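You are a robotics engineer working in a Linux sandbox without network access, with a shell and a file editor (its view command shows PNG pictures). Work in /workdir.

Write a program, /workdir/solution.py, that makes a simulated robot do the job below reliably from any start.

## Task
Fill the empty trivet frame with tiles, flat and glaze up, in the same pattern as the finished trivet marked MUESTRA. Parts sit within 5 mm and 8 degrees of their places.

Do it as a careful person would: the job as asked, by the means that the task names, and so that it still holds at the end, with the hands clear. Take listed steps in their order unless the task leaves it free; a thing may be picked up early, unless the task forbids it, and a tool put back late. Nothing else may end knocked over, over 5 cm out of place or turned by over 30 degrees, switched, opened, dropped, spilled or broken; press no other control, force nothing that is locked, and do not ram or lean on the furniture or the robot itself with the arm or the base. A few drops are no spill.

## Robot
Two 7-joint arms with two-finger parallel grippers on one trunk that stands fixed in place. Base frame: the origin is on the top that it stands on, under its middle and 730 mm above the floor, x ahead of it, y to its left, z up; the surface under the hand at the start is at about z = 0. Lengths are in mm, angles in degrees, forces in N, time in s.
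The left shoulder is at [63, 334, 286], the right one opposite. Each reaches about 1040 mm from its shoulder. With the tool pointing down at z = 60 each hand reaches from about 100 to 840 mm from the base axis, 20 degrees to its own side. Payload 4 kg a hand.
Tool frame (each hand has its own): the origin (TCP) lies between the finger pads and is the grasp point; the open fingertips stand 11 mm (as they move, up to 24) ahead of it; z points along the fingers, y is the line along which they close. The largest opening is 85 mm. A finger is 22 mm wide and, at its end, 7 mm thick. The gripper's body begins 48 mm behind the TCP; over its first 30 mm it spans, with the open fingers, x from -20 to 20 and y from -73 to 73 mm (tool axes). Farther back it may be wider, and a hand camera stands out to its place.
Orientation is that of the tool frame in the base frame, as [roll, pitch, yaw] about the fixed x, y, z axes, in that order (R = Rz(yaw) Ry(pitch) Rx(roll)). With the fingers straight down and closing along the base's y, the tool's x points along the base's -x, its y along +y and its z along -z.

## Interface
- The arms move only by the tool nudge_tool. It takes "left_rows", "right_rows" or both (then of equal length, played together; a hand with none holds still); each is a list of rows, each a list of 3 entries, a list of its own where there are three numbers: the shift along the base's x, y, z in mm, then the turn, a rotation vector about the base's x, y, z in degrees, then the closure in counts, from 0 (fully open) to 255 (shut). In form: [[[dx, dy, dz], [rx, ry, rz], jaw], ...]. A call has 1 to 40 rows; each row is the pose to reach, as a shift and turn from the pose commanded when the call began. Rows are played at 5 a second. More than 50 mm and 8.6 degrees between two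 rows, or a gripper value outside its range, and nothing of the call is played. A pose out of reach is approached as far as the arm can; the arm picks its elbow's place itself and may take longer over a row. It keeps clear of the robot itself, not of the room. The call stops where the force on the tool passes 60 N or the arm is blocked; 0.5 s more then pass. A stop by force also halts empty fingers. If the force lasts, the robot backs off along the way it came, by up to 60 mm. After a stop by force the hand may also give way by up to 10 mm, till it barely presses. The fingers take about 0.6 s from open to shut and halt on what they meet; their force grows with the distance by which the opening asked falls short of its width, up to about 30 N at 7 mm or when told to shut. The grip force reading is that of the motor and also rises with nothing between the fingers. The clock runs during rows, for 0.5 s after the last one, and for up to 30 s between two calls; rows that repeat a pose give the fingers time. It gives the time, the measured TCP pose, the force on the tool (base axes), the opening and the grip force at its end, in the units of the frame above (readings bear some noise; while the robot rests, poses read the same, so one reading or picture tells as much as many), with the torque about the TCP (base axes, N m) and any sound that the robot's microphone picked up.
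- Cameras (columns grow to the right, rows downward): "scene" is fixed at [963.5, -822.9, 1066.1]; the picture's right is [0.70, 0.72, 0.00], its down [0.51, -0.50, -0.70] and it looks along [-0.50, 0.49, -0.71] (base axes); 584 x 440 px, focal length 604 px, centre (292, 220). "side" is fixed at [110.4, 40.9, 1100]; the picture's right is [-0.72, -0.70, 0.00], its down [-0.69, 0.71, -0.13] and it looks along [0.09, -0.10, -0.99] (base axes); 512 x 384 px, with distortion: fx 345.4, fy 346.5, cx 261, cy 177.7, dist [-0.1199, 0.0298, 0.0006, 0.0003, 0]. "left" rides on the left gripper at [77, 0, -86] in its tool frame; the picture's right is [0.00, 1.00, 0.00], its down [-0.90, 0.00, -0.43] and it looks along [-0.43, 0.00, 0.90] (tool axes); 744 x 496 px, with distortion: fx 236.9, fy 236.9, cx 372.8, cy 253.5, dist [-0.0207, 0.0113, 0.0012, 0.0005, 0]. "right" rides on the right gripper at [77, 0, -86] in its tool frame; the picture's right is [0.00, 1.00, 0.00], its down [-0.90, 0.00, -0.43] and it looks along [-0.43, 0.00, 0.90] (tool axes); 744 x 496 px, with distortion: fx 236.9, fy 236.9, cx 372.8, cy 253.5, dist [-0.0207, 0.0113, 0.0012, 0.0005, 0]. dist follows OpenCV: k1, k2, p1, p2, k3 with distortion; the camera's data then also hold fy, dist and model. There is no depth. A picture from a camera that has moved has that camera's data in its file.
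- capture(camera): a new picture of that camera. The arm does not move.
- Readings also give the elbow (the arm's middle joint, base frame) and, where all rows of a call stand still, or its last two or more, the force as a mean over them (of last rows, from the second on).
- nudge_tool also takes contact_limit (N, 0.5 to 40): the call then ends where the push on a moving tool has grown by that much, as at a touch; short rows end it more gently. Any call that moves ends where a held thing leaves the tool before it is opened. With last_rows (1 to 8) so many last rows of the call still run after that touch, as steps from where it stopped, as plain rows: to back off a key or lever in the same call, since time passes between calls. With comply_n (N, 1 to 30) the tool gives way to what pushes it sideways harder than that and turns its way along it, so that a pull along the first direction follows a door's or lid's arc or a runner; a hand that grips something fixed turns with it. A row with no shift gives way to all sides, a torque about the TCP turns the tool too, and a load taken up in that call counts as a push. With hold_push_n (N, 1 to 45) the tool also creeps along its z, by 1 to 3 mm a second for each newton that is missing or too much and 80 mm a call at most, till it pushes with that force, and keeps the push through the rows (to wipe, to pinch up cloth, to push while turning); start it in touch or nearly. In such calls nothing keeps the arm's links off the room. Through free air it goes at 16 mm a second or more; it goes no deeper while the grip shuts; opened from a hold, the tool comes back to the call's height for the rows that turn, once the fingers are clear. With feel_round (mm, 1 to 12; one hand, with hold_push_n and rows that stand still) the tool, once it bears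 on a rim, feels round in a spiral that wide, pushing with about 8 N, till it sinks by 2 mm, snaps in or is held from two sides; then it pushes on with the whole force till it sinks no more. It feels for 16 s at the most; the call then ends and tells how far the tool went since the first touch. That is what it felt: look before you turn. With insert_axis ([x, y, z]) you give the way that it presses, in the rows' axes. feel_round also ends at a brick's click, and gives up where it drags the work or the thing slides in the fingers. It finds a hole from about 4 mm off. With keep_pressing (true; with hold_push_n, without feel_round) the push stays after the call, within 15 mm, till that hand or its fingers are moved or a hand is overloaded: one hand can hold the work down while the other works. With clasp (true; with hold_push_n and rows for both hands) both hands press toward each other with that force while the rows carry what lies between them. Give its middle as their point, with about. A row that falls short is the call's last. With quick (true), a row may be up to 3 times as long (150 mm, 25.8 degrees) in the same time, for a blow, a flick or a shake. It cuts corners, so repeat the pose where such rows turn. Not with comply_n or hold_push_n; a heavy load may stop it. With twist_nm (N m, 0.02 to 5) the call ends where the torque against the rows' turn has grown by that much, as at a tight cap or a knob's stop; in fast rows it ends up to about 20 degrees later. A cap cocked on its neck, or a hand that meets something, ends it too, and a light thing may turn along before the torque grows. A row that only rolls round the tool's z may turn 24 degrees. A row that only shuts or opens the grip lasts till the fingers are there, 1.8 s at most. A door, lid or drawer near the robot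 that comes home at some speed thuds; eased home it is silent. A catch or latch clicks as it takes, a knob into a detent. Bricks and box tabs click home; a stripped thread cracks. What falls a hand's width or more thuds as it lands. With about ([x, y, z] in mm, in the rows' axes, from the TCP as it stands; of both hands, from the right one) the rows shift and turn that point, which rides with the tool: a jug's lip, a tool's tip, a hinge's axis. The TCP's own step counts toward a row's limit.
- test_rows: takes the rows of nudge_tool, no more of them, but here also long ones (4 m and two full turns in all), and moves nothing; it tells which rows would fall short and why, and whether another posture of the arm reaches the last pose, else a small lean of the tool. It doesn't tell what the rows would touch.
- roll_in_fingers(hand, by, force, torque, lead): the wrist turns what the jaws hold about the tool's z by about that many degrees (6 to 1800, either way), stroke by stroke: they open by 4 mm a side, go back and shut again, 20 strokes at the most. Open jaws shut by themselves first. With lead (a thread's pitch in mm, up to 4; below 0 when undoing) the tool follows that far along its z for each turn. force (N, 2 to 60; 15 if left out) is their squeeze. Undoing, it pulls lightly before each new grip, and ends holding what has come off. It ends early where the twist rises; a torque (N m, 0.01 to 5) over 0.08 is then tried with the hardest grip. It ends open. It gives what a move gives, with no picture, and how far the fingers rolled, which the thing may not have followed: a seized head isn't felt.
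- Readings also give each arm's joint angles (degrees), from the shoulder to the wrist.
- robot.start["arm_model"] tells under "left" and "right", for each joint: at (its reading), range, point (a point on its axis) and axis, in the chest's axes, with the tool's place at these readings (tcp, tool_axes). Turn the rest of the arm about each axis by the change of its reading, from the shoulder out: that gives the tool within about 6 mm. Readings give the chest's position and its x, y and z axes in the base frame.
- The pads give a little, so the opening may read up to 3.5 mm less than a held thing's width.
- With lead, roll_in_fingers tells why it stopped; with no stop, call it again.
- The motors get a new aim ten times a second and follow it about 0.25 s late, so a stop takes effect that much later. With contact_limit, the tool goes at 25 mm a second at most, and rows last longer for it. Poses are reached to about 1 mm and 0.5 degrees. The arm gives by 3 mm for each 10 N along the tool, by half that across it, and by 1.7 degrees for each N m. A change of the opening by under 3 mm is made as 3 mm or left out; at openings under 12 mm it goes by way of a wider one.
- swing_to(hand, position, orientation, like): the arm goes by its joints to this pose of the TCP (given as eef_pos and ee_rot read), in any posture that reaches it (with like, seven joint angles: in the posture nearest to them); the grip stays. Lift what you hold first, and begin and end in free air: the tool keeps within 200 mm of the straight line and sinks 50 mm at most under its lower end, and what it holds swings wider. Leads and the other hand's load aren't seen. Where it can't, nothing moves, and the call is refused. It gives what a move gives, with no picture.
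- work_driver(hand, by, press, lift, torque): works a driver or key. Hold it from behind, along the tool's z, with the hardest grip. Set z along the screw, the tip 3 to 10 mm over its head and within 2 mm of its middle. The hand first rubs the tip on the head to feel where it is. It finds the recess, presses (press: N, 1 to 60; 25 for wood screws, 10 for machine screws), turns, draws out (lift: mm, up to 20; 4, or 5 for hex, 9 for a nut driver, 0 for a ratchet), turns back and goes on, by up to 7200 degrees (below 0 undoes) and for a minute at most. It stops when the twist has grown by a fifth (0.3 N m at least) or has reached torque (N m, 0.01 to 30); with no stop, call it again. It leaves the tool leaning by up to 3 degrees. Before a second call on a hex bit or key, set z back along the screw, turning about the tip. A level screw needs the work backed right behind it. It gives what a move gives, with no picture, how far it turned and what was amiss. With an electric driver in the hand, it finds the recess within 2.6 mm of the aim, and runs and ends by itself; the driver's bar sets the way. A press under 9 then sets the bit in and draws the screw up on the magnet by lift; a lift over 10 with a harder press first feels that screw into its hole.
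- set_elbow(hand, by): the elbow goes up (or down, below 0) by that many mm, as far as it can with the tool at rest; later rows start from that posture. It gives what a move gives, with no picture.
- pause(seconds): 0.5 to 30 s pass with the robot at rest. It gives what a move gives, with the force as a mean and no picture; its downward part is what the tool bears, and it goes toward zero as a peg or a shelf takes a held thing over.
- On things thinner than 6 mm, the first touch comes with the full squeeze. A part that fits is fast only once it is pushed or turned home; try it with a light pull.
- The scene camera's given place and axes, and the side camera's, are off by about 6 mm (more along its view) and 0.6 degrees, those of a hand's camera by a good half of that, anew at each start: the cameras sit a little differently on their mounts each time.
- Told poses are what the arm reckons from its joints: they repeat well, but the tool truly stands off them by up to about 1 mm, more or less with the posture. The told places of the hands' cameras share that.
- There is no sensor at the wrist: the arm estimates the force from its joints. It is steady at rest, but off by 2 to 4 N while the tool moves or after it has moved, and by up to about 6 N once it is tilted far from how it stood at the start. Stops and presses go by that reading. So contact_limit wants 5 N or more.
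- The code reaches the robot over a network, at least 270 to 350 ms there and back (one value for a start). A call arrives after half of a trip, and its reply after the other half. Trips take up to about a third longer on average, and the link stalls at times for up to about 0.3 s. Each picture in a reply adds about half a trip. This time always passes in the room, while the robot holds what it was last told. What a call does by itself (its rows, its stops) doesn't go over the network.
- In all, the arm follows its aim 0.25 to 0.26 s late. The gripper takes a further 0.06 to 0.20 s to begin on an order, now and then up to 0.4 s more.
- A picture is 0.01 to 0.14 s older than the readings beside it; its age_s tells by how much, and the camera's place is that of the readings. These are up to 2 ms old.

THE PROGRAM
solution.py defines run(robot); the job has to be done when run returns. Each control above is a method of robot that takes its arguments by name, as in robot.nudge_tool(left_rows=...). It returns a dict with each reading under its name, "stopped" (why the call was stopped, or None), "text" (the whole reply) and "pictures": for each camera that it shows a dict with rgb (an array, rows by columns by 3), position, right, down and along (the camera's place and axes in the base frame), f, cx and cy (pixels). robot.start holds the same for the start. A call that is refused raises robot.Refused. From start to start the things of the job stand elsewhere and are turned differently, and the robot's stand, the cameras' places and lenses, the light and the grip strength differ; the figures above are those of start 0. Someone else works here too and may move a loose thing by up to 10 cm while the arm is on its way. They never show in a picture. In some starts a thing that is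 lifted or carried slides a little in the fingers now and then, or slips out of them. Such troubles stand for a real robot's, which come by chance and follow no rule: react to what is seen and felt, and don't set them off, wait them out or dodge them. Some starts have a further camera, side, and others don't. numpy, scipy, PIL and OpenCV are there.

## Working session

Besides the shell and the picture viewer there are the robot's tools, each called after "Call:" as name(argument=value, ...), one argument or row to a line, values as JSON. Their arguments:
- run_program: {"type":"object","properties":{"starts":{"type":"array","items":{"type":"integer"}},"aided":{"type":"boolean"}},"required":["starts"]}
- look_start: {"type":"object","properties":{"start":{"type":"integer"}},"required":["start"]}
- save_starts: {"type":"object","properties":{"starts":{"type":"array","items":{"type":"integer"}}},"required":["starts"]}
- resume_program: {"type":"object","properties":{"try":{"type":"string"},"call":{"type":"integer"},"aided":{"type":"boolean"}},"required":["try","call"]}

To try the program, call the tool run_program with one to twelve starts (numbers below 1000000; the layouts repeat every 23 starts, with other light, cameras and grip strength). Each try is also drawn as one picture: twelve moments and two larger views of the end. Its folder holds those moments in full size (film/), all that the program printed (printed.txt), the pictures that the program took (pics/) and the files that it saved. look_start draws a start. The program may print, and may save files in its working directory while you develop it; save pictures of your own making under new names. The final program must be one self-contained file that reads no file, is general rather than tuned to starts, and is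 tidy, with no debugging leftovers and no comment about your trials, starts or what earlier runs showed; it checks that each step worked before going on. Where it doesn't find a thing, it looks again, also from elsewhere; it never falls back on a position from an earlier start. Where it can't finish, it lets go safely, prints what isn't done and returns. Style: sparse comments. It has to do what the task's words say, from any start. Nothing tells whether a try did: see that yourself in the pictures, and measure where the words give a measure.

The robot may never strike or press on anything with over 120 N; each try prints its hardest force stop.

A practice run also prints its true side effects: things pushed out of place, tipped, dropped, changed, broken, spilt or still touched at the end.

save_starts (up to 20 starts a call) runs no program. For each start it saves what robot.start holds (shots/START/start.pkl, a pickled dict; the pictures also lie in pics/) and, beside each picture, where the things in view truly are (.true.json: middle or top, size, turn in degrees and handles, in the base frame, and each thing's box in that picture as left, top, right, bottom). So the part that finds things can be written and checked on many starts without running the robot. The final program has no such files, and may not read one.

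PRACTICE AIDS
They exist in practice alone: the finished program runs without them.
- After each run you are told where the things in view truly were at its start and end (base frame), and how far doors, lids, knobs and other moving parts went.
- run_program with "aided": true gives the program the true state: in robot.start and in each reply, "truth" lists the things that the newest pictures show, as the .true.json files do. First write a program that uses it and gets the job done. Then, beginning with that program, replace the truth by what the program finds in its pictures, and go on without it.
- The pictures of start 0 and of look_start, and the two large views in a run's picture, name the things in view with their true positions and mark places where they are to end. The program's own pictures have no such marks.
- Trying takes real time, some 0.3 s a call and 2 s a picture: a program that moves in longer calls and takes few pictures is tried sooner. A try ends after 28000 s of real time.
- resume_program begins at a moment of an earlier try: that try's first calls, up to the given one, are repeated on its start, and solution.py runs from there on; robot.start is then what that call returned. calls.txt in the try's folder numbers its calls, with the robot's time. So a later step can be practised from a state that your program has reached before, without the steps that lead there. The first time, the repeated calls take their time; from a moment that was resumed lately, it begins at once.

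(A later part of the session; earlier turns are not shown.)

```bash
cd /workdir && cat src/1_geometry.py src/2_vision.py
```

```text
"""Fill the empty trivet frame with tiles in the pattern of the sample.

The hand cameras find the frame, the sample and the tiles by fitting their edges. The
squares and every other diamond go in first, close to the walls, which leaves the play
of the joints to the last four diamonds. Lengths are in mm, angles in degrees.
"""
import copy
import itertools
from collections import Counter, namedtuple
from contextlib import suppress
from functools import lru_cache

import cv2
import numpy as np
from scipy.ndimage import gaussian_filter1d
from scipy.spatial.transform import Rotation

PITCH = 44.0  # side of a place in the star
JOINT = 1.2
THICK = 14.0
GLAZE = 1.0
BEVEL = 1.2
BOARD = 8.0
FLOOR = 10.0
RIM = 17.0
LABEL = 58.0
STANDING = 46.0  # the tilt from which a tile counts as being on its edge
INNER = 75.7  # half widths of a trivet
OUTER = 90.9
APEX = PITCH + JOINT * 0.5 ** 0.5
UP = np.array([0.0, 0.0, 1.0])


# ---------------------------------------------------------------- geometry

def unit(angle):
    return np.array([np.cos(np.radians(angle)), np.sin(np.radians(angle)), 0.0])


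def bearing(vector):
    return np.degrees(np.arctan2(vector[1], vector[0]))


def wrap(angle, period=360):
    return (angle + period / 2) % period - period / 2


def nearest(values, value):
    return min(values, key=lambda other: abs(other - value))


def turn(vector):
    return cv2.Rodrigues(np.radians(np.asarray(vector, float)))[0]


def rotvec(matrix):
    return Rotation.from_matrix(matrix).as_rotvec(degrees=True)


def norm(vectors):
    return np.linalg.norm(vectors, axis=-1)


def tipping(axis):
    """The rotation vector that tips the vertical onto the axis."""
    side = np.array([-axis[1], axis[0], 0.0])
    return side / (norm(side) + 1e-12) * np.degrees(np.arctan2(norm(side), axis[2]))


class Pose:
    def __init__(self, p=(0, 0, 0), R=np.eye(3)):
        self.p, self.R = np.array(p, float), np.array(R, float)

    def __matmul__(self, other):
        if isinstance(other, Pose):
            return Pose(self @ other.p, self.R @ other.R)
        return np.asarray(other, float) @ self.R.T + self.p

    def inv(self):
        return Pose(-self.p @ self.R, self.R.T)

    def moved(self, shift, spin=(0, 0, 0)):
        return Pose(self.p + shift, turn(spin) @ self.R)

    def levelled(self, z):
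        return flat([self.p[0], self.p[1], z], self.yaw)

    @property
    def yaw(self):
        return bearing(self.R[:, 0])

    @property
    def tilt(self):
        return np.degrees(np.arccos(min(1.0, abs(self.R[2, 2]))))


def flat(p, yaw=0):
    return Pose(p, turn(UP * yaw))


def downward(p, heading):
    """A tool pose with the fingers down and the camera on the side of the heading."""
    return Pose(p, turn(UP * heading) @ np.diag([1.0, -1.0, -1.0]))


def hull(points):
    return cv2.convexHull(np.float32(points)[:, :2].copy())[:, 0].astype(float)


def area(outline):
    return cv2.contourArea(np.float32(outline[:, :2]))


def normals(polygon):
    sides = np.roll(polygon, -1, 0) - polygon
    return np.c_[sides[:, 1], -sides[:, 0]] / (norm(sides)[:, None] + 1e-9)


def outside(polygon, points):
    """How far points lie beyond the sides of a convex polygon; negative inside."""
    n = normals(polygon)
    return (points[..., :2] @ n.T - (polygon * n).sum(1)).max(-1)


def gap(a, b, shifts):
    """The gap between two convex polygons for each shift of the first."""
    n = np.vstack([normals(a), -normals(b)])
    return ((b @ n.T).min(0) - (a @ n.T).max(0) - shifts @ n.T).max(-1)


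def edge_points(corners, count, margin, sides=None):
    """Points along the sides of an anticlockwise polygon, and the sides' directions."""
    points, along = [], []
    for i in sides or range(len(corners)):
        side = corners[(i + 1) % len(corners)] - corners[i]
        points += [corners[i] + side * t for t in np.linspace(margin, 1 - margin, count)]
        along += [side / norm(side)] * count
    return np.array(points), np.array(along)


class Shape:
    """A tile's form. The origin is the middle of the glaze."""

    def __init__(self, name, angle):
        half = np.radians(angle / 2)
        self.name = name
        self.width = PITCH * np.sin(2 * half) - JOINT
        long, short = self.width / 2 / np.sin(half), self.width / 2 / np.cos(half)
        self.corners = np.array([[long, 0, 0], [0, short, 0], [-long, 0, 0], [0, -short, 0]])
        self.solid = np.vstack([self.corners, self.corners - UP * THICK])
        self.points, self.along = edge_points(self.corners, 10, 0.14)
        self.face = np.vstack([self.points[::2] * 0.7, self.points[::4] * 0.35])
        self.period = 90 if angle == 90 else 180
        self.grips = [(side * angle / 2 + flip, self.width)
                      for side in (1, -1) for flip in (0, 180)]
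        if angle < 90:
            self.grips += [(90, 2 * long), (-90, 2 * long)]

    def patches(self):
        """Small pieces of all six faces: their middles, and their normals times their areas."""
        middles, areas = [], []
        for corner, *ends in ((0, 1, 3), (4, 7, 5), (0, 4, 1), (1, 5, 2), (2, 6, 3), (3, 7, 0)):
            sides = self.solid[ends] - self.solid[corner]
            counts = np.ceil(norm(sides) / 5).astype(int)
            steps = sides / counts[:, None]
            middles.extend(self.solid[corner] + (np.argwhere(np.ones(counts)) + 0.5) @ steps)
            areas += [np.cross(*steps)] * counts.prod()
        middles = np.array(middles)
        middles[:, :2] *= np.interp(middles[:, 2:], [-THICK, -8], [1 - 2 * BEVEL / self.width, 1])
        return middles, np.array(areas)


DIAMOND, SQUARE = Shape("diamond", 45), Shape("square", 90)


def square(half, z):
    return np.array([unit(45 + 90 * i) * half * 2 ** 0.5 + UP * z for i in range(4)])


QUARTERS = [flat([0, 0, 0], 90 * i) for i in range(4)]
TRIANGLES = [q @ [[APEX, 0, RIM], [INNER, APEX - INNER, RIM], [INNER, INNER - APEX, RIM]]
             for q in QUARTERS]
WALLS = TRIANGLES + [q @ [[x, y, RIM] for x in (INNER, OUTER) for y in (-OUTER, OUTER)]
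                     for q in QUARTERS]

Slot = namedtuple("Slot", "shape pose aim stage")
Grip = namedtuple("Grip", "angle width spread depth shift lean roll")


def make_slots():
    slots = []
    for quarter in QUARTERS:
        for stage, (shape, angle, radius, snug) in enumerate([
                (SQUARE, 45, PITCH * (1 + 0.5 ** 0.5), [1.0, 1.0, 0]),
                (DIAMOND, 22.5, PITCH * np.cos(np.pi / 8), [1.5, 0.1, 0]),
                (DIAMOND, 67.5, PITCH * np.cos(np.pi / 8), [0.5, -0.2, 0])]):
            pose = flat(unit(angle) * radius + UP * (FLOOR + THICK), angle)
            slots.append(Slot(shape, quarter @ pose, quarter @ pose.moved(snug), stage))
    return slots


SLOTS = make_slots()


def fingertip(opening):
    """How far the fingertips stand ahead of the TCP."""
    return float(np.interp(opening, [0, 15, 30, 44, 55, 65, 75, 85],
                           [23.7, 23.9, 23.2, 21.7, 19.8, 17.5, 14.6, 11.0]))


def finger_sections(opening):
    """Cuts through one finger from the tip back: tool z, half width, inner y, outer y."""
    tip, half = fingertip(opening), opening / 2
    return [(tip, 11, half, half + 7), (tip - 20, 11, half, half + 10),
            (tip - 38, 13, half, half + 14), (tip - 46, 14, 0.9 * half, half + 31),
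            (-50, 20, 0.6 * half, 47 + 0.6 * half), (-70, 20, 0, 62 + 0.2 * half)]


@lru_cache(None)
def finger_points(opening, spread=None):
    """Points on the fingers in the tool frame, as they close from the spread to the opening."""
    cuts = np.array(finger_sections(opening))
    cuts[:, 3] += ((spread or opening) - opening) / 2
    cuts = np.vstack([cuts, (cuts[1:] + cuts[:-1]) / 2])
    return np.array([[x, side * y, z] for (z, width, inner, outer), count
                     in zip(cuts, [9] + [3] * len(cuts)) for side in (1, -1)
                     for x in np.linspace(-width, width, count)
                     for y in np.linspace(outer, inner, count // 2)])


HAND_POINTS = np.array(
    [unit(angle) * 46 - UP * z for angle in range(0, 360, 30) for z in (75, 110, 160, 240)]
    + [[x, y, z] for x in (70, 102) for y in (-24, 24) for z in (-70, -115)])


@lru_cache(None)
def grip_pose(grip):
    """The tool's pose in the tile's coordinates."""
    R = turn(UP * grip.angle) @ turn([grip.roll, 0, 0]) @ turn([0, grip.lean, 0])
    tips = Pose(unit(grip.angle) * grip.shift - UP * grip.depth, R)
    return tips @ downward(UP * fingertip(grip.width), 0)
# ---------------------------------------------------------------- vision

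COLOURS = ("yellow", "green", "blue", "black")
TABLE_RGB = np.array([157.0, 178.0, 161.0])
CONTRAST = {"yellow": (0.2, 0.8, -1.1), "green": (-0.7, 1.2, -0.6), "blue": (-0.3, -0.75, 1.1),
            "black": (-1.0, -0.5, 0.9), "rim": (0.3, -0.9, -0.3), "cream": (0.3, 0.4, 0.3)}

Fit = namedtuple("Fit", "pose seen support cost")


def shrink(mask, size):
    return cv2.erode(mask.astype(np.uint8), np.ones((size, size), np.uint8)) > 0


def opened(mask, size):
    return ~shrink(~shrink(mask, size), size)


def closed(mask, size):
    return ~opened(~mask, size)


def outlines(mask):
    found = cv2.findContours(np.uint8(mask), cv2.RETR_EXTERNAL, cv2.CHAIN_APPROX_NONE)[0]
    return [outline[:, 0] for outline in found if len(outline) > 25]


def hsv(rgb):
    return cv2.split(cv2.cvtColor(cv2.GaussianBlur(rgb, (0, 0), 0.7), cv2.COLOR_RGB2HSV))


def balanced(rgb, clear):
    """Scale the channels so that the table, the least red of all pale things, has its colour."""
    smooth = cv2.blur(rgb, (5, 5))[clear][::7]
    pale = smooth[smooth.min(1) > np.maximum(0.68 * smooth.max(1), 60)]
    if len(pale) < 1000:
        return rgb
    redness = pale[:, 0] / pale[:, 1]
    table = pale[redness < np.percentile(redness, 15) + 0.06]
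    return rgb * np.float32(TABLE_RGB / np.median(table, axis=0))


class View:
    """A hand camera's picture, balanced on the table's colour and sorted by material."""

    def __init__(self, picture, tool, opening, mount):
        self.tool, self.cam = tool, tool @ mount
        self.focal = np.array([picture["f"], picture.get("fy", picture["f"])])
        self.centre = np.array([picture["cx"], picture["cy"]])
        self.dist = np.array(picture.get("dist", np.zeros(5)), float)
        self.clear = self.beside_gripper(picture["rgb"].shape[:2], opening)
        self.rgb = balanced(np.float32(picture["rgb"]), self.clear)
        hue, sat, val = hsv(self.rgb)
        greenish = (hue > 85) & (hue < 178)
        reddish = (hue > 8) & (sat * (1 - hue / 60) > 0.3)
        self.masks = {name: mask & self.clear for name, mask in {
            "yellow": (hue > 33) & (hue < 54) & (sat > 0.57) & (val > 75),
            "green": greenish & (sat > 0.31) & (val > 35),
            "blue": (hue > 205) & (hue < 250) & (sat > 0.3) & (val > 50),
            "black": (sat < 0.24) & (val < 90) & ~(greenish & (sat > 0.07)),
            "table": greenish & (sat > 0.05) & (sat <= 0.31) & (val > 60),
            "clay": reddish & (sat < 0.75) & (val > 50),
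            "wood": (hue > 23) & (hue < 33) & (sat > 0.18) & (sat < 0.62) & ~reddish,
        }.items()}

    def beside_gripper(self, size, opening):
        mask = np.ones(size, np.uint8)
        cuts = finger_sections(opening)
        parts = list(zip(cuts, cuts[1:])) + [[(-58, 32, 0, 40), (-70, 32, 0, 40)]]
        for side, part in itertools.product((1, -1), parts):
            self.paint(mask, self.tool @ [[x, side * y, z] for z, width, inner, outer in part
                                          for x in (-width, width) for y in (inner, outer)], 0)
        mask[[0, -1]] = mask[:, [0, -1]] = 0
        return mask > 0

    def within(self, pose):
        """The same picture in the coordinates of the given pose."""
        view = copy.copy(self)
        view.cam, view.tool = pose.inv() @ self.cam, pose.inv() @ self.tool
        return view

    def without(self, solids):
        """The same picture with all that the solids hide masked out."""
        view, mask = copy.copy(self), self.clear.astype(np.uint8)
        for solid in solids:
            self.paint(mask, solid, 0)
        view.clear = mask > 0
        return view

    def paint(self, mask, solid, value):
        pixels = self.project(solid)
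        if np.abs(pixels).max() < 2e4:
            cv2.fillConvexPoly(mask, np.int32(hull(pixels).round()), value)

    def project(self, points):
        q = (points - self.cam.p) @ self.cam.R
        depth = np.maximum(q[..., 2], 1e-3)
        x, y = np.clip(q[..., 0] / depth, -9, 9), np.clip(q[..., 1] / depth, -9, 9)
        k1, k2, p1, p2, k3 = self.dist
        r = x * x + y * y
        gain = 1 + r * (k1 + r * (k2 + r * k3))
        return np.stack([x * gain + 2 * p1 * x * y + p2 * (r + 2 * x * x),
                         y * gain + p1 * (r + 2 * y * y) + 2 * p2 * x * y],
                        -1) * self.focal + self.centre

    def ideal(self, pixels):
        scaled = (np.asarray(pixels, float) - self.centre) / self.focal
        return cv2.undistortPoints(scaled[:, None], np.eye(3), self.dist)[:, 0]

    def on_plane(self, pixels, z):
        rays = np.c_[self.ideal(pixels), np.ones(len(pixels))] @ self.cam.R.T
        return self.cam.p + rays * (z - self.cam.p[2]) / np.minimum(rays[:, 2:], -1e-3)

    def at(self, mask, pixels):
        cols = np.clip(pixels[..., 0].round(), 0, mask.shape[1] - 1).astype(int)
        rows = np.clip(pixels[..., 1].round(), 0, mask.shape[0] - 1).astype(int)
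        return mask[rows, cols]

    def sees(self, points):
        return self.at(self.clear, self.project(points))

    def shows(self, material, points):
        pixels = self.project(points)
        return self.at(self.masks[material], pixels) & self.at(self.clear, pixels)

    def find_edges(self, points, along, material, reach):
        """Seek the material's border across each point: pixels, normals, visible, found."""
        pixels = self.project(points)
        tangent = self.project(points + along * 0.5) - pixels
        tangent /= norm(tangent)[:, None] + 1e-9
        normal = np.c_[-tangent[:, 1], tangent[:, 0]]
        steps = np.arange(-reach - 3.5, reach + 3.6, 0.5)
        line = pixels[:, None] + normal[:, None] * steps[:, None]
        profile = np.mean([cv2.remap(self.rgb, np.float32(line + tangent[:, None] * side), None,
                                     cv2.INTER_LINEAR) for side in (-1.2, 0, 1.2)], axis=0)
        slope = -gaussian_filter1d(profile @ CONTRAST[material], 1.4, axis=1, order=1)
        if material in self.masks:
            slope *= self.at(self.masks[material], line - normal[:, None] * 3)
        index = (slope * (1 - 0.3 * (steps / reach) ** 2))[:, 7:-7].argmax(1) + 7
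        rows = np.arange(len(points))
        window = profile[rows[:, None], index[:, None] + np.arange(-7, 7)] ** 1.25 / 4

        # Unmix the colours, so that neither a dark joint nor a bare flank shifts the edge.
        inner, outer = window[:, :2].mean(1), window[:, -2:].mean(1)
        flank = np.array([60.0, 30.0, 17.0]) * (material in self.masks)
        spread = outer[:, :, None] * outer[:, None] + np.outer(flank, flank) + 80 * np.eye(3)
        weight = np.linalg.solve(spread, (inner - outer)[..., None])
        share = ((window - outer[:, None]) @ weight)[..., 0]
        share /= share[:, :2].mean(1, keepdims=True) + 1e-9
        offset = steps[index] - 3.65 + 0.5 * np.clip(2 * share - 0.5, 0, 1).sum(1)
        edge = pixels + normal * offset[:, None]
        visible = self.at(self.clear, pixels - 4 * normal) & self.at(self.clear, pixels + 4 * normal)
        return edge, normal, visible, visible & (slope[rows, index] > 2)

    def linearise(self, points, edge, normal, pivot):
        """Edge errors in pixels and their slopes by a shift and a turn about the pivot."""
        pixels = self.project(points)
        nudged = self.project(points[:, None] + 0.01 * np.eye(3)) - pixels[:, None]
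        slope = (nudged * normal[:, None]).sum(2) / 0.01
        return (((edge - pixels) * normal).sum(1),
                np.c_[slope, np.radians(np.cross(points - pivot, slope))])


def facing(view, pose, points, along):
    """Above zero where the flank under an edge is turned toward the camera."""
    sight = pose.inv() @ view.cam.p - points
    return (np.cross(along, UP) * sight).sum(1) / norm(sight)


def tile_edges(shape, colour):
    def edges(view, pose):
        sunk = GLAZE * (facing(view, pose, shape.points, shape.along) > 0)
        return [(shape.points - sunk[:, None] * UP, shape.along, colour)]
    return edges


RIM_EDGES = edge_points(square(OUTER, RIM), 24, 0.04)
TRIANGLE_EDGES = np.concatenate([edge_points(t, 8, 0.18) for t in TRIANGLES], axis=1)
BASE_EDGES = np.concatenate([edge_points(t, 10, 0.25, [1]) for t in TRIANGLES], axis=1)


def trivet_edges(cream):
    def edges(view, pose):
        points, along = RIM_EDGES
        far = facing(view, pose, points, along) < -0.03
        return [(points[far], along[far], "rim"), (*cream, "cream")]
    return edges


def measure(edges, pose, view, reach):
    """The model's points that were found, their pixels and normals, and the visible count."""
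    parts, visible = [], 0
    for points, along, material in edges(view, pose):
        if len(points):
            edge, normal, shown, found = view.find_edges(
                pose @ points, along @ pose.R.T, material, reach)
            parts.append((points[found], edge[found], normal[found]))
            visible += shown.sum()
    return [np.concatenate(column) for column in zip(*parts)] + [visible]


def fit(edges, pose, views, slack, reaches=(5, 2), prior=None):
    """Fit a pose to the edges in the views; slack is how far it may stray from the prior."""
    prior, stiffness = prior or pose, 1 / np.square(slack, dtype=float)
    for reach in reaches:
        found = [measure(edges, pose, view, reach) for view in views]
        for scale in (reach / 2, reach / 3, reach / 5):
            error, slope = (np.concatenate(part) for part in zip(*[
                view.linearise(pose @ points, edge, normal, pose.p)
                for view, (points, edge, normal, _) in zip(views, found)]))
            weighted = slope.T / (1 + (error / scale) ** 2) / 0.4 ** 2
            stray = np.r_[pose.p - prior.p, rotvec(pose.R @ prior.R.T)]
            step = np.linalg.solve(weighted @ slope + np.diag(stiffness),
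                                   weighted @ error - stiffness * stray)
            pose = pose.moved(step[:3], step[3:])
    seen = sum(part[3] for part in found)
    error = np.abs(error - slope @ step)
    misfit = np.minimum(error, 1.2) @ np.minimum(error, 1.2) + 1.44 * (seen - len(error))
    return Fit(pose, seen, (error < 0.9).sum() / max(seen, 1),
               (misfit + 0.16 * stiffness @ (stray + step) ** 2) / max(seen, 1))


def fit_trivet(view, pose, tiles):
    """Refine a trivet's pose; tiles are those in it, in its coordinates."""
    local = view.within(pose).without([tile.solid for tile in tiles])
    own_edges = trivet_edges(TRIANGLE_EDGES[:, local.sees(TRIANGLE_EDGES[0])])

    def edges(view, pose):
        yield from own_edges(view, pose)
        for tile in tiles:
            for points, along, colour in tile_edges(tile.shape, tile.colour)(view, pose @ tile.pose):
                yield tile.pose @ points[::2], along[::2] @ tile.pose.R.T, colour

    return fit(edges, pose, [view], (20, 20, 0.3, 0.1, 0.1, 10), (8, 4, 2))


def find_trivets(view, table):
    """The poses of all trivets in the view, from a template of rim and triangles."""
    cell = 3.0
    steps = np.arange(-450, 451, cell)
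    ground = np.dstack(np.meshgrid(steps + view.cam.p[0], steps + view.cam.p[1], [RIM]))
    usable = view.sees(ground) & (outside(table, ground) < 0)
    light = np.clip((view.at(view.rgb[..., 1], view.project(ground)) - 60) / 80, 0, 1)
    light = np.float32(np.where(usable, light, 0.5))
    patch = np.dstack(np.meshgrid(*[np.arange(-47, 48) * cell] * 2, [0.0]))
    yaws, scores = np.arange(-45, 45, 3), []
    for yaw in yaws:
        local = flat([0, 0, 0], -yaw) @ patch
        far, near = np.abs(local[..., :2]).max(2), np.abs(local[..., :2]).min(2)
        parts = [((far < INNER) & (far - near > APEX), 1.0),
                 ((far > INNER) & (far < OUTER), -1.6), ((far > OUTER) & (far < OUTER + 9), 0.6)]
        kernel = sum(part * weight / part.sum() for part, weight in parts)
        scores.append(cv2.filter2D(light, -1, np.float32(kernel)))
    score, best_yaw = np.max(scores, 0) * usable, yaws[np.argmax(scores, 0)]
    poses = []
    for _ in range(5):
        peak = np.unravel_index(score.argmax(), score.shape)
        if score[peak] < 0.6:
            break
        start = flat(ground[peak] - UP * RIM, best_yaw[peak])
        result = fit(trivet_edges(BASE_EDGES), start, [view], (20, 20, 4, 0.6, 0.6, 10), (8, 4, 2))
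        good = result.seen > 50 and result.support > 0.62
        poses += [result.pose.levelled(0)] if good else []
        score[norm(ground - ground[peak]) < (170 if good else 25)] = 0
    return poses


def read_pattern(view, trivet):
    """The colour in each slot: None where there is no tile, '?' where it is hidden."""
    pattern = []
    for slot in SLOTS:
        face = trivet @ slot.pose @ slot.shape.face
        count, colour = max((view.shows(colour, face).sum(), colour) for colour in COLOURS)
        visible = view.sees(face).sum()
        pattern.append("?" if visible < len(face) / 2 else colour if count > visible / 2 else None)
    return pattern


def blob_corners(outline):
    """The four corners of a parallelogram's outline, anticlockwise as seen."""
    points = hull(outline)
    spans = norm(points[:, None] - points)
    a, b = points[list(np.unravel_index(spans.argmax(), spans.shape))]
    side = (points - a) @ [a[1] - b[1], b[0] - a[0]]
    return np.array([a, points[side.argmax()], b, points[side.argmin()]])


def tile_guesses(view, pixels):
    """The shape with these corners, and its likely poses, level and tilted."""
    ground = view.on_plane(pixels, BOARD + THICK)
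    middle, diagonals = ground.mean(0), norm(ground[:2] - ground[2:])
    shape = DIAMOND if diagonals.max() > 1.6 * diagonals.min() else SQUARE
    first = diagonals.argmax()
    poses = [flat(middle, bearing(ground[first] - ground[first + 2]))]
    ideal = np.ascontiguousarray(view.ideal(np.roll(pixels, -first, 0)))
    for spin in cv2.solvePnPGeneric(shape.corners, ideal, np.eye(3), None,
                                    flags=cv2.SOLVEPNP_IPPE)[1]:
        if np.isfinite(spin).all():
            poses.append(Pose(middle, view.cam.R @ cv2.Rodrigues(spin)[0]))
    return shape, [pose for pose in poses if pose.R[2, 2] > 0.5]


def fit_tile(views, shape, colour, guess, grounds, noise):
    """Fit a tile that rests on one of the grounds; a tilt within the noise counts as none."""
    edges = tile_edges(shape, colour)
    free = fit(edges, guess, views, (8, 8, 6, 15, 15, 10), (7, 4, 2))
    top = THICK + nearest(grounds, free.pose.p[2] - THICK)
    if free.pose.tilt < 14 and -9 < free.pose.p[2] - top < 6:
        level = fit(edges, free.pose.levelled(top), views, (8, 8, 1e-3, 1e-3, 1e-3, 10), (5, 2))
        if level.cost < free.cost + 0.03 or free.pose.tilt < noise:
            return level._replace(pose=level.pose.levelled(top))
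    lowest = (free.pose @ shape.solid)[:, 2].min()
    rise, sight = nearest(grounds, lowest) - lowest, views[0].cam.p - free.pose.p
    resting = rise > -4 if len(views) == 1 else abs(rise) < 2.5
    return free._replace(pose=free.pose.moved(sight * rise / sight[2])) if resting else free


def fit_solid(views, evidence, shape, point):
    """Find how a tile lies, whichever side is up: its pose, its score and its share of matches.

    The evidence holds, for each view, how well each pixel matches clay and glaze.
    """
    random = np.random.default_rng(0)
    middles, areas = shape.patches()
    glazed, middles = middles[:, 2] == 0, middles + UP * THICK / 2

    def rate(places, axes):
        points, facing = places[:, None] + middles @ axes.swapaxes(1, 2), areas @ axes.swapaxes(1, 2)
        score = total = 0
        for view, image in zip(views, evidence):
            sight = view.cam.p - points
            weight = (facing * sight).sum(2).clip(0) / norm(sight) ** 3
            match = view.at(image, view.project(points))
            score += (weight * np.where(glazed, match[..., 1], match[..., 0])).sum(1)
            total += weight.sum(1)
        return score, score / total

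    places = point + random.normal(0, 5, (3000, 3))
    axes = Rotation.from_quat(random.normal(size=(3000, 4))).as_matrix()
    for count, step in ((80, 4), (30, 2.5), (10, 1.5), (3, 0.7), (1, 0.3)):
        best = np.argsort(-rate(places, axes)[0])[:count]
        places, axes = places[best], axes[best]
        for _ in range(6):
            noise = random.normal(0, step, (count * 16, 6)) * (np.arange(count * 16) % 16)[:, None] / 12
            places = places.repeat(16, 0) + noise[:, :3]
            axes = Rotation.from_rotvec(3 * noise[:, 3:], degrees=True).as_matrix() @ axes.repeat(16, 0)
            best = rate(places, axes)[0].reshape(count, 16).argmax(1) + 16 * np.arange(count)
            places, axes = places[best], axes[best]
    return (Pose(places[0], axes[0]) @ Pose(UP * THICK / 2), *np.ravel(rate(places, axes)))


def calibrate(mount, views, frame):
    """Refine a camera's mount from several views of the empty frame. None if they disagree."""
    start, edges = mount, trivet_edges(TRIANGLE_EDGES)
    jitter = np.diag(np.square([0.3] * 3 + [0.12] * 3))
    stiffness = 1 / np.square([3] * 3 + [0.4] * 3 + [20, 20, 0.1, 0.02, 0.02, 10])
    for _ in range(3):
        matrix, vector, misses = np.diag(stiffness), np.zeros(12), []
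        vector[:6] = -stiffness[:6] * np.r_[mount.p - start.p, rotvec(mount.R @ start.R.T)]
        for view in views:
            view.cam = view.tool @ mount
            own = fit(edges, frame, [view], (9, 9, 5, 1, 1, 3), (12, 5, 2))
            if own.support < 0.6 or own.seen < 50:
                continue
            misses.append(norm(own.pose.p - frame.p))
            points, edge, normal, _ = measure(edges, own.pose, view, 2)
            keep = np.abs(view.linearise(own.pose @ points, edge, normal, frame.p)[0]) < 0.6
            line = (frame @ points[keep], edge[keep], normal[keep])
            error, by_camera = view.linearise(*line, view.cam.p)
            slope = np.c_[-by_camera @ np.kron(np.eye(2), view.tool.R),
                          view.linearise(*line, frame.p)[1]]
            noise = 0.4 ** 2 * np.eye(len(error)) + by_camera @ jitter @ by_camera.T
            weighted = np.linalg.solve(noise, slope).T
            matrix, vector = matrix + weighted @ slope, vector + weighted @ error
        steps = np.linalg.solve(matrix, vector).reshape(2, 2, 3)
        mount, frame = mount.moved(*steps[0]), frame.moved(*steps[1]).levelled(0)
    return mount if len(misses) >= max(3, len(views) - 1) and max(misses) < 2.5 else None
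```

```bash
cd /workdir && cat src/3_world.py src/4_arm.py
```

```text
# ---------------------------------------------------------------- what lies on the table

class Tile:
    def __init__(self, colour, shape, pose, blur=np.inf):
        self.colour, self.shape, self.pose, self.blur = colour, shape, pose, blur

    def at(self, pose):
        return Tile(self.colour, self.shape, pose)

    @property
    def solid(self):
        return self.pose @ self.shape.solid

    @property
    def level(self):
        return self.pose.tilt < 0.01

    def miss(self, pose):
        """The distance and the angle by which the tile is off a level pose."""
        return (norm((self.pose.p - pose.p)[:2]),
                abs(wrap(self.pose.yaw - pose.yaw, self.shape.period)))

    def shown_by(self, view):
        face = self.pose @ self.shape.face
        return view.shows(self.colour, face).sum() > 0.7 * view.sees(face).sum()


def blur(view, point):
    """How coarsely the view shows a point: its distance, lengthened by the slant."""
    sight = view.cam.p - point
    return sight @ sight / max(sight[2], 1)


class Terrain:
    """A map of the bare table, the boards, and the places where something tall may stand."""

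    CELL = 5.0
    TALL = 85.0

    def __init__(self):
        self.cells = np.dstack(np.meshgrid(
            np.arange(-150, 850, self.CELL), np.arange(-900, 900, self.CELL), [0.0]))
        self.wood = np.zeros(self.cells.shape[:2])
        self.open_air = np.zeros(self.wood.shape, bool)
        self.table = hull(square(50, 0))
        self.off_board = self.off_tall = np.zeros(self.wood.shape)

    def under(self, view):
        return norm(self.cells - view.cam.p) < 1.7 * view.cam.p[2]

    def map_ground(self, view):
        near = self.under(view)
        cells = self.cells[near]
        bare = view.at(shrink(view.masks["table"], 9), view.project(cells))
        self.table = hull(np.vstack([self.table, cells[bare, :2]]))
        vote = 1.0 * view.shows("wood", cells + UP * BOARD) - view.shows("table", cells)
        self.wood[near] = np.where(vote, vote, self.wood[near])
        table, boards = opened(self.wood < 0, 3), np.zeros(self.wood.shape, np.uint8)
        for outline in outlines(opened(closed(self.wood > 0, 3), 3)):
            if outside(self.table, self.cells[outline[:, 1], outline[:, 0]]).max() < 30:
                cv2.fillConvexPoly(boards, cv2.convexHull(outline), 1)
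        self.off_board = self.distance((boards > 0) & ~table)

    def map_air(self, view, solids):
        """Note the places over which the view shows only the ground and the known solids."""
        near = self.under(view)
        low = view.masks["table"] | view.masks["wood"] | (view.clear & ~view.without(solids).clear)
        low = closed(low, 7) & view.clear
        self.open_air[near] |= np.all([view.at(low, view.project(self.cells[near] + UP * z))
                                       for z in range(0, 71, 10)], 0)
        self.off_tall = self.distance(closed(opened(~self.open_air, 3), 7)) - self.CELL

    def distance(self, mask):
        away, within = (cv2.distanceTransform(np.uint8(m), cv2.DIST_L2, 5) for m in (~mask, mask))
        return (np.minimum(away, 99) - np.minimum(within, 99)) * self.CELL

    def at(self, layer, points):
        index = ((points - self.cells[0, 0]) / self.CELL).round().astype(int)
        return layer[index[..., 1].clip(0, len(layer) - 1), index[..., 0].clip(0, len(layer.T) - 1)]

    def room(self, points):
        return np.min([points[..., 2]] + [np.maximum(self.at(layer, points), points[..., 2] - top)
                                          for top, layer in self.layers], 0)

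    @property
    def layers(self):
        return (BOARD, self.off_board), (self.TALL, self.off_tall)


class World:
    def __init__(self, posts):
        self.posts = [(hull([post + unit(angle) * 58 for angle in range(0, 360, 30)]), 300.0)
                      for post in posts]
        self.terrain = Terrain()
        self.frame = self.sample = self.pattern = None
        self.frame_seen, self.frame_lost = False, True
        self.tiles = []
        self.clay = []  # places where a tile may lie on its edge or upside down

    def update(self, view):
        high = view.cam.p[2] > 170
        if high:
            self.terrain.map_ground(view.without(self.solids()))
        self.track_trivets(view)
        self.track_tiles(view)
        if self.frame_seen and self.pattern:
            self.find_seated(view)
        self.find_tiles(view)
        if high:
            self.terrain.map_air(view, self.solids())
            self.find_clay(view)

    def solids(self):
        return [tile.solid for tile in self.tiles] + [
            pose @ np.vstack([square(OUTER + 4, 0), square(OUTER + 4, FLOOR + THICK)])
            for pose in (self.frame, self.sample) if pose]

    def sample_tiles(self):
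        return [Tile(colour, slot.shape, slot.pose) for colour, slot in zip(self.pattern, SLOTS)]

    def all_tiles(self):
        return self.tiles + [tile.at(self.sample @ tile.pose)
                             for tile in (self.sample_tiles() if self.sample else [])]

    def track_trivets(self, view):
        self.track_frame(view)
        lost = self.frame_lost or not self.sample
        if self.sample and blur(view, self.sample.p) < 500:
            result = fit_trivet(view, self.sample, self.sample_tiles())
            if result.seen > 120 and result.support > 0.6:
                self.sample = result.pose.levelled(0)
            lost |= result.seen > 120 and result.support <= 0.6
        for pose in find_trivets(view, self.terrain.table) if lost else []:
            self.identify(view, pose)

    def track_frame(self, view):
        self.frame_seen = False
        if not self.frame or blur(view, self.frame.p) > 500:
            return
        seated = [tile.at(self.frame.inv() @ tile.pose) for tile in self.seated().values()]
        result = fit_trivet(view.without([tile.solid for tile in self.loose()]), self.frame, seated)
        self.frame_seen = result.seen > 35 and result.support > 0.6
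        if self.frame_seen:
            self.move_frame(result.pose.levelled(0))
        elif result.seen > 35:
            self.frame_lost = True

    def move_frame(self, pose):
        for tile in self.tiles:
            if self.frame and self.inside(self.frame, tile.pose.p):
                tile.pose = pose @ self.frame.inv() @ tile.pose
        self.frame, self.frame_lost = pose, False

    def identify(self, view, pose):
        def like(known):
            yaw = known.yaw if known else 0
            return flat(pose.p, yaw + wrap(pose.yaw - yaw, 90))

        pattern = read_pattern(view, like(self.sample))
        nearer = self.frame and self.sample and (
            norm(pose.p - self.frame.p) < norm(pose.p - self.sample.p))
        if nearer or pattern.count(None) > 5:
            self.move_frame(like(self.frame))
            self.track_frame(view)
        elif None not in pattern and (self.pattern or "?" not in pattern):
            self.sample, self.pattern = like(self.sample), self.pattern or pattern
            self.tiles = [tile for tile in self.tiles if not self.part_of_sample(tile.pose.p)]

    @staticmethod
    def inside(trivet, point, half=OUTER):
        return bool(trivet) and np.abs(trivet.inv() @ point)[:2].max() < half

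    def part_of_sample(self, point):
        return self.inside(self.sample, point, INNER) and point[2] < FLOOR + THICK + 8

    def grounds(self, tile):
        """The heights of what the tile's lowest part can be resting on."""
        point = tile.pose.p if tile.pose.tilt < 5 else tile.solid[tile.solid[:, 2].argmin()]
        if self.inside(self.frame, point, INNER + 3):
            return [FLOOR]
        off_board = float(self.terrain.at(self.terrain.off_board, point))
        return [0] * (off_board > -8) + [BOARD] * (off_board < 20)

    def refit(self, tile, views):
        crowded = tile.shape is DIAMOND and self.inside(self.frame, tile.pose.p, INNER)
        result = fit_tile(views, tile.shape, tile.colour, tile.pose, self.grounds(tile),
                          7 if crowded and len(views) == 1 else 4)
        good = result.support > 0.7 and result.pose.tilt < STANDING
        return result if good and tile.at(result.pose).shown_by(views[-1]) else None

    def track_tiles(self, view):
        for tile in list(self.tiles):
            coarse = blur(view, tile.pose.p)
            if coarse > max(260, min(tile.blur + 20, 700)):
                continue
            others = [other for other in self.tiles if other is not tile]
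            rest = view.without([other.solid for other in others
                                 if other.pose.p[2] > tile.pose.p[2] + 3])
            if rest.sees(tile.pose @ (tile.shape.points * 1.15)).mean() < 0.8:
                continue
            result = self.refit(tile, [rest])
            if result and all(norm(other.pose.p - result.pose.p) > 12 for other in others):
                tile.pose, tile.blur = result.pose, coarse
            elif result or coarse < 1.5 * view.cam.p[2]:
                self.forget(tile)

    def forget(self, tile):
        self.tiles = [other for other in self.tiles if other is not tile]

    def find_seated(self, view):
        for index in set(range(len(SLOTS))) - set(self.seated()):
            tile = Tile(self.pattern[index], SLOTS[index].shape, self.frame @ SLOTS[index].aim)
            if tile.shown_by(view) and all(tile.miss(other.pose)[0] > 22 for other in self.tiles):
                self.add_tile([view], tile.colour, tile.shape, [tile.pose])

    def find_tiles(self, view):
        for colour in COLOURS:
            rest = view.without([tile.pose @ (tile.shape.corners * 1.08)
                                 for tile in self.all_tiles() if tile.colour == colour])
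            for outline in outlines(closed(view.masks[colour] & rest.clear, 3)):
                ground = view.on_plane(outline, BOARD + THICK)
                if (450 < area(ground) < 3200 and blur(view, ground.mean(0)) < 700
                        and outside(self.terrain.table, ground.mean(0)) < 30):
                    self.add_tile([view], colour, *tile_guesses(view, blob_corners(outline)))

    def add_tile(self, views, colour, shape, guesses):
        fits = [self.refit(Tile(colour, shape, guess), views) for guess in guesses]
        fits = [result for result in fits if result and result.seen >= 8 + 24 * len(views)
                and 5 < result.pose.p[2] < 50 and not self.part_of_sample(result.pose.p)]
        if not fits:
            return None
        pose = min(fits, key=lambda result: result.cost + 0.002 * result.pose.tilt).pose
        self.tiles = [tile for tile in self.tiles if norm(tile.pose.p - pose.p) > 12]
        self.tiles.append(Tile(colour, shape, pose, blur(views[0], pose.p)))
        return self.tiles[-1]

    def triangulate(self, tile, views):
        """Settle a tilted tile's pose from two views. None if they disagree."""
        self.forget(tile)
        sight = views[0].cam.p - tile.pose.p
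        found = self.add_tile(views, tile.colour, tile.shape, [
            pose.moved(sight * rise / sight[2]) for rise in (0, -5, 5)
            for pose in (tile.pose, tile.pose.levelled(tile.pose.p[2]))])
        if not found:
            self.clay.append(tile.solid.mean(0))
        return found

    def bare_clay(self, view):
        """The clay in the view that is part of neither a known tile nor a trivet."""
        beside_tiles = view.without([tile.solid for tile in self.all_tiles()]).clear
        beside_all = view.without(self.solids()).clear
        vivid = view.rgb[..., 0] > view.rgb[..., 2] + 75
        return view.masks["clay"] & np.where(vivid, beside_tiles, beside_all)

    def find_clay(self, view):
        self.clay = [place for place in self.clay if blur(view, place) > 400 or not view.sees(place)]
        for outline in outlines(opened(self.bare_clay(view), int(1400 / view.cam.p[2]) | 1)):
            ground = view.on_plane(outline, RIM)
            place = ground.mean(0)
            if (250 < area(ground) < 5000 and blur(view, place) < 450
                    and self.terrain.at(self.terrain.off_tall, place) > -25
                    and outside(self.terrain.table, place) < 0):
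                self.clay = [other for other in self.clay if norm(other - place) > 40] + [place]

    def evidence(self, view, colour):
        """How well each pixel suits the clay and the glaze of a tile that is not yet known."""
        clay = self.bare_clay(view)
        glaze = view.masks[colour] & view.without([tile.solid for tile in self.all_tiles()
                                                   if tile.colour == colour]).clear
        telling = view.masks["table"] | view.masks["wood"] | clay | glaze
        doubt = np.where(telling, -1, -0.3 * (view.clear & ~view.masks["clay"]) - 0.1)
        return cv2.GaussianBlur(np.dstack([doubt + 2 * clay, doubt + 2 * glaze]), (0, 0), 1.5)

    def upset_tile(self, views, place, kinds):
        """The tile of one of these colours and shapes that lies at the place, any side up."""
        options = []
        for colour, shape in kinds:
            evidence = [self.evidence(view, colour) for view in views]
            pose, score, share = fit_solid(views, evidence, shape, place)
            if pose.R[2, 2] < -0.985:
                pose = pose.moved(0, -tipping(-pose.R[:, 2]))
            tile = Tile(colour, shape, pose)
            if share > 0.35 and not self.part_of_sample(tile.solid.mean(0) + UP * THICK / 2):
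                options.append((score, tile))
        if not options:
            return None
        tile = max(options, key=lambda option: option[0])[1]
        for view in views:
            self.terrain.map_air(view, self.solids() + [tile.solid])
        return tile

    def seated(self):
        """The tiles that lie flat in a slot of their colour, by slot."""
        if not (self.frame and self.pattern):
            return {}
        return {index: tile for index, slot in enumerate(SLOTS) for tile in self.tiles
                if tile.colour == self.pattern[index] and tile.shape is slot.shape and tile.level
                and np.less(tile.miss(self.frame @ slot.pose), (4.6, 7)).all()}

    def loose(self):
        seated = self.seated().values()
        return [tile for tile in self.tiles if tile not in seated]

    def obstacles(self, skip=None):
        """Everything in the way, as outlines with the height of their tops."""
        things = [(hull(tile.solid), tile.solid[:, 2].max())
                  for tile in self.tiles if tile is not skip]
        if self.frame:
            things += [(hull(self.frame @ wall), RIM) for wall in WALLS]
        if self.sample:
            things += [(hull(self.sample @ square(OUTER, 0)), RIM),
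                       (hull(self.sample @ square(INNER, 0)), FLOOR + THICK)]
        return things + self.posts

    def room(self, points, skip=None):
        """How far each point is from the nearest thing."""
        room = self.terrain.room(points)
        for outline, top in self.obstacles(skip):
            low = points[..., 2] - top < room
            room[low] = np.minimum(room[low], np.maximum(outside(outline, points[low]),
                                                         points[low][:, 2] - top))
        return room

    def height_under(self, points):
        """The height of the tallest thing under or close beside each point."""
        things = self.obstacles() + [(hull(self.sample @ square(OUTER, 0)), LABEL)]
        return np.max([top * (outside(outline, points) < 8) for outline, top in things]
                      + [top * (self.terrain.at(layer, points) < 0)
                         for top, layer in self.terrain.layers], 0)

    def free_spots(self):
        """Places on the table or a board, and by how much each lacks room for a tile."""
        spots = self.terrain.cells[::3, ::3].reshape(-1, 3)
        spots = spots[outside(self.terrain.table, spots) < -70]
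        off_board = self.terrain.at(self.terrain.off_board, spots)
        spots[:, 2] = BOARD * (off_board < 0)
        lacks = [62 - outside(outline, spots) for outline, _ in self.obstacles()] + [
            95 - self.terrain.at(self.terrain.off_tall, spots),
            2 * np.where(off_board < 0, 30 + off_board, 58 - off_board)]
        return spots, np.max(lacks, 0).clip(0)

    def entry(self, index, aim, wanted, skip=None):
        """The pose near a slot's aim with the wanted gap all round, and the gap it has."""
        local = self.frame.inv()
        around = [hull(wall) for wall in WALLS] + [hull(local @ tile.solid)
                                                   for tile in self.tiles if tile is not skip]
        around = [outline for outline in around if outside(outline, aim.p) < 50]
        steps = np.arange(-4, 4.01, 0.2)
        shifts = np.dstack(np.meshgrid(steps, steps, [0.0])).reshape(-1, 3)
        options = []
        for yaw in np.arange(-3, 3.1, 0.5):
            outline = hull(aim.moved(0, UP * yaw) @ SLOTS[index].shape.corners)
            gaps = np.array([gap(outline, other, shifts[:, :2]) for other in around])
            cost = (np.square((wanted - gaps).clip(0)).sum(0)
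                    + 0.02 * norm(shifts) ** 2 + 0.1 * yaw ** 2)
            best = cost.argmin()
            options.append((cost[best], aim.moved(shifts[best], UP * yaw), gaps[:, best].min()))
        return min(options, key=lambda option: option[0])[1:]
# ---------------------------------------------------------------- the arms

WRIST = 309.4  # from the wrist joint to the TCP
REACH = (252.0, 716.0)  # from the shoulder to the wrist joint
KEEP_OUT = 133.0  # from an arm's column to the middle of a hand
STIFFNESS = 3.5  # N for each mm that the arm gives
HOVER = 100.0
OPENINGS = (0, 18.3, 25.2, 29.9, 34.6, 38.3, 44, 46.9, 52.5, 62, 85.3)
COUNTS = (255, 200, 180, 165, 152, 140, 124, 115, 100, 70, 0)


class Setback(Exception):
    """A step did not go as planned."""


class Arm:
    def __init__(self, robot, name):
        self.robot, self.name = robot, name
        self.side = 1 if name == "left" else -1
        models, chest = robot.start["arm_model"], robot.start["chest position"]
        self.columns = {hand: np.add(chest, models[hand]["point"][0]) * [1, 1, 0]
                        for hand in ("left", "right")}
        self.shoulder = self.columns[name] + UP * (chest[2] + models[name]["point"][1][2])
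        self.base_sense = np.sign(models[name]["axis"][0][2])
        self.z_error = 0.0
        self.read(robot.start)
        self.aim, self.jaw = self.pose, self.opening
        self.parked = self.fell_short = False
        picture = robot.start["pictures"][name]
        axes = Rotation.from_matrix(np.transpose([picture[k] for k in ("right", "down", "along")]))
        self.mount = self.pose.inv() @ Pose(picture["position"], axes.as_matrix())
        self.calibrated = False
        self.held = None  # a Tile in the tool's coordinates

    def read(self, reply):
        rotation = Rotation.from_euler("xyz", reply[self.name + "_ee_rot"], degrees=True)
        self.pose = Pose(reply[self.name + "_eef_pos"] - UP * self.z_error, rotation.as_matrix())
        self.opening = reply[self.name + "_opening"]
        self.push = reply[self.name + "_contact_force"][2]

    def view(self):
        picture = self.robot.capture(camera=self.name)["pictures"][self.name]
        return View(picture, self.pose, self.opening, self.mount)

    def sees_held_glaze(self):
        return self.held.pose.R[2, 2] < -0.7

    def coordinates(self, pose):
        """The wrist's radius and azimuth, and the tool's height, twist and lean."""
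        wrist, lean = pose @ (-UP * WRIST) - self.shoulder, tipping(-pose.R[:, 2])
        heading = bearing((turn(-lean) @ pose.R)[:, 0])
        return np.r_[norm(wrist[:2]), bearing(wrist), pose.p[2], wrap(heading - bearing(wrist)),
                     lean @ turn(UP * heading)]

    def pose_at(self, radius, azimuth, z, twist=0, *lean):
        R = turn(UP * (azimuth + twist)) @ turn(lean or (0, 0, 0)) @ downward(UP, 0).R
        return Pose([*(self.shoulder + unit(azimuth) * radius + R[:, 2] * WRIST)[:2], z], R)

    def twist(self, pose):
        return self.coordinates(pose)[3]

    def spare_reach(self, wrist):
        distance = norm(wrist - self.shoulder)
        short_of_other_arm = (wrist[..., 1] + self.shoulder[1]) * self.side + 80
        return np.min([distance - REACH[0], REACH[1] - distance, short_of_other_arm], 0)

    def reaches(self, pose):
        return abs(self.twist(pose)) < 140 and self.off_columns(pose, 0) is pose and all(
            self.spare_reach(pose @ (-UP * WRIST) + UP * lift) > 0 for lift in (0, 30))

    def off_columns(self, pose, margin=6):
        """The pose, shifted if need be to keep the hand clear of the arms' columns."""
        for column in self.columns.values():
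            away = (pose @ [22, 0, -100] - column) * [1, 1, 0]
            lack = KEEP_OUT + margin + 0.08 * max(0, pose.p[2] - 80) - norm(away)
            if lack > 0:
                pose = pose.moved(away / norm(away) * lack)
        return pose

    def reaches_upright(self, points):
        """Whether it can take tiles whose glaze is at the points with upright fingers."""
        return self.spare_reach(points + UP * (WRIST + 18)) > 6

    def viewpoint(self, target, twist, z=HOVER, back=20):
        """A pose from which the camera sees the target, leaning where the reach asks for it."""
        azimuth = bearing(target - self.shoulder)
        upright = downward(np.r_[target[:2], z] - unit(azimuth + twist) * back, azimuth + twist)
        for lean in sorted(range(-40, 41, 4), key=abs):
            pose = self.off_columns(upright.moved(0, unit(azimuth + 90) * lean))
            if self.reaches(pose):
                return pose
        raise Setback("a place is out of reach")

    def arc(self, start, goal, bow=0):
        """A way on which the wrist circles the shoulder and the last joint stays in range."""
        first, last = self.coordinates(start), self.coordinates(goal)
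        count = int(max(norm(goal.p - start.p) / 30, abs(last[3] - first[3]) / 20)) + 2
        poses = []
        for share in np.linspace(0, 1, count):
            values = first + (last - first) * share
            values[0] = max(values[0] + bow * np.sin(np.pi * share), min(values[0], REACH[0]))
            poses.append(self.off_columns(self.pose_at(*values)))
        return poses

    def rows(self, poses):
        jaw = int(round(np.interp(self.jaw, OPENINGS, COUNTS)))
        return {self.name + "_rows": [[(pose.p - self.aim.p).tolist(),
                                       rotvec(pose.R @ self.aim.R.T).tolist(), jaw] for pose in poses]}

    def can_visit(self, *goals):
        poses = []
        for start, goal in zip((self.aim, *goals), goals):
            way = self.arc(start, goal)
            poses += way[::len(way) // 18 + 1] + [goal]
        return "short" not in self.robot.test_rows(**self.rows(poses))["text"]

    def play(self, poses, **options):
        """Play one call's rows. Tells why they stopped, if they did."""
        before, reply = self.opening, self.robot.nudge_tool(**self.rows(poses), **options)
        self.read(reply)
        self.fell_short = "out of reach" in reply["text"]
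        stopped = reply["stopped"] or ("the arm fell short" if self.fell_short else None)
        self.aim = self.pose if stopped else poses[-1]
        if self.held and (stopped or self.opening < before - 2):
            self.read(self.robot.pause(seconds=0.8))
        if self.held and self.opening < THICK / 2:
            self.held = None
            raise Setback("the tile slipped out of the fingers")
        return stopped

    def follow(self, poses, speed, touch=None):
        """Move through the poses, at speed mm a second. True if a touch ended the move."""
        poses = [self.aim] + poses
        shifts = [b.p - a.p for a, b in zip(poses, poses[1:])]
        spins = [rotvec(b.R @ a.R.T) for a, b in zip(poses, poses[1:])]
        times = np.r_[0, np.cumsum(np.maximum(norm(shifts) * 5 / speed, norm(spins) / 8) + 1e-6)]
        rows = []
        for time in np.linspace(0, times[-1], int(times[-1]) + 2)[1:]:
            place = np.interp(time, times, np.arange(len(times)))
            i = min(int(place), len(shifts) - 1)
            rows.append(poses[i].moved(shifts[i] * (place - i), spins[i] * (place - i)))
        size = 20 if norm(spins).sum() > 160 else 40
        for first in range(0, len(rows), size):
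            stopped = self.play(rows[first:first + size], **({"contact_limit": touch} if touch else {}))
            if stopped and touch:
                return True
            if stopped:
                raise Setback(stopped)
        return False

    def settle(self, goal, tolerance=0.5):
        """Take out what the joints' friction leaves of the last move."""
        for _ in range(2):
            error = goal.p - self.pose.p
            if tolerance < norm(error) < 4:
                self.play([self.aim.moved(error)] * 2)

    def grip(self, opening):
        self.jaw = opening
        self.play([self.aim] * 2)

    def rise(self, z):
        if self.pose.p[2] < z - 2:
            goal = self.aim.moved(UP * (z - self.aim.p[2]))
            self.follow([self.off_columns(goal) if self.fell_short or z > HOVER else goal], 90)

    def travel(self, goal, opening=OPENINGS[-1]):
        """Go to a pose in free air with an empty hand."""
        self.rise(min(HOVER, goal.p[2]))
        self.jaw, self.parked = opening, False
        level = min(max(self.aim.p[2], goal.p[2]), 180)
        ends = [pose.moved(UP * max(0, level - pose.p[2])) for pose in (self.aim, goal)]
        self.follow(self.arc(*ends) + [goal], 210)
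        if norm(self.pose.p - self.aim.p) > 2.2:
            self.aim = self.pose

    def park(self):
        """Swing out of the other arm's way, into a posture with the elbow up."""
        if self.parked:
            return
        self.rise(HOVER)
        self.rise(220)
        azimuth = 55 * self.side
        goal = self.pose_at(300, azimuth, 270)
        try:
            self.read(self.robot.swing_to(
                hand=self.name, position=goal.p.tolist(), orientation=[180, 0, azimuth],
                like=[float(azimuth * self.base_sense), 0, 0, 115, 0, 65, 0]))
            self.aim = goal if norm(self.pose.p - goal.p) < 6 else self.pose
        except self.robot.Refused:
            self.travel(goal)
        self.parked = True
```

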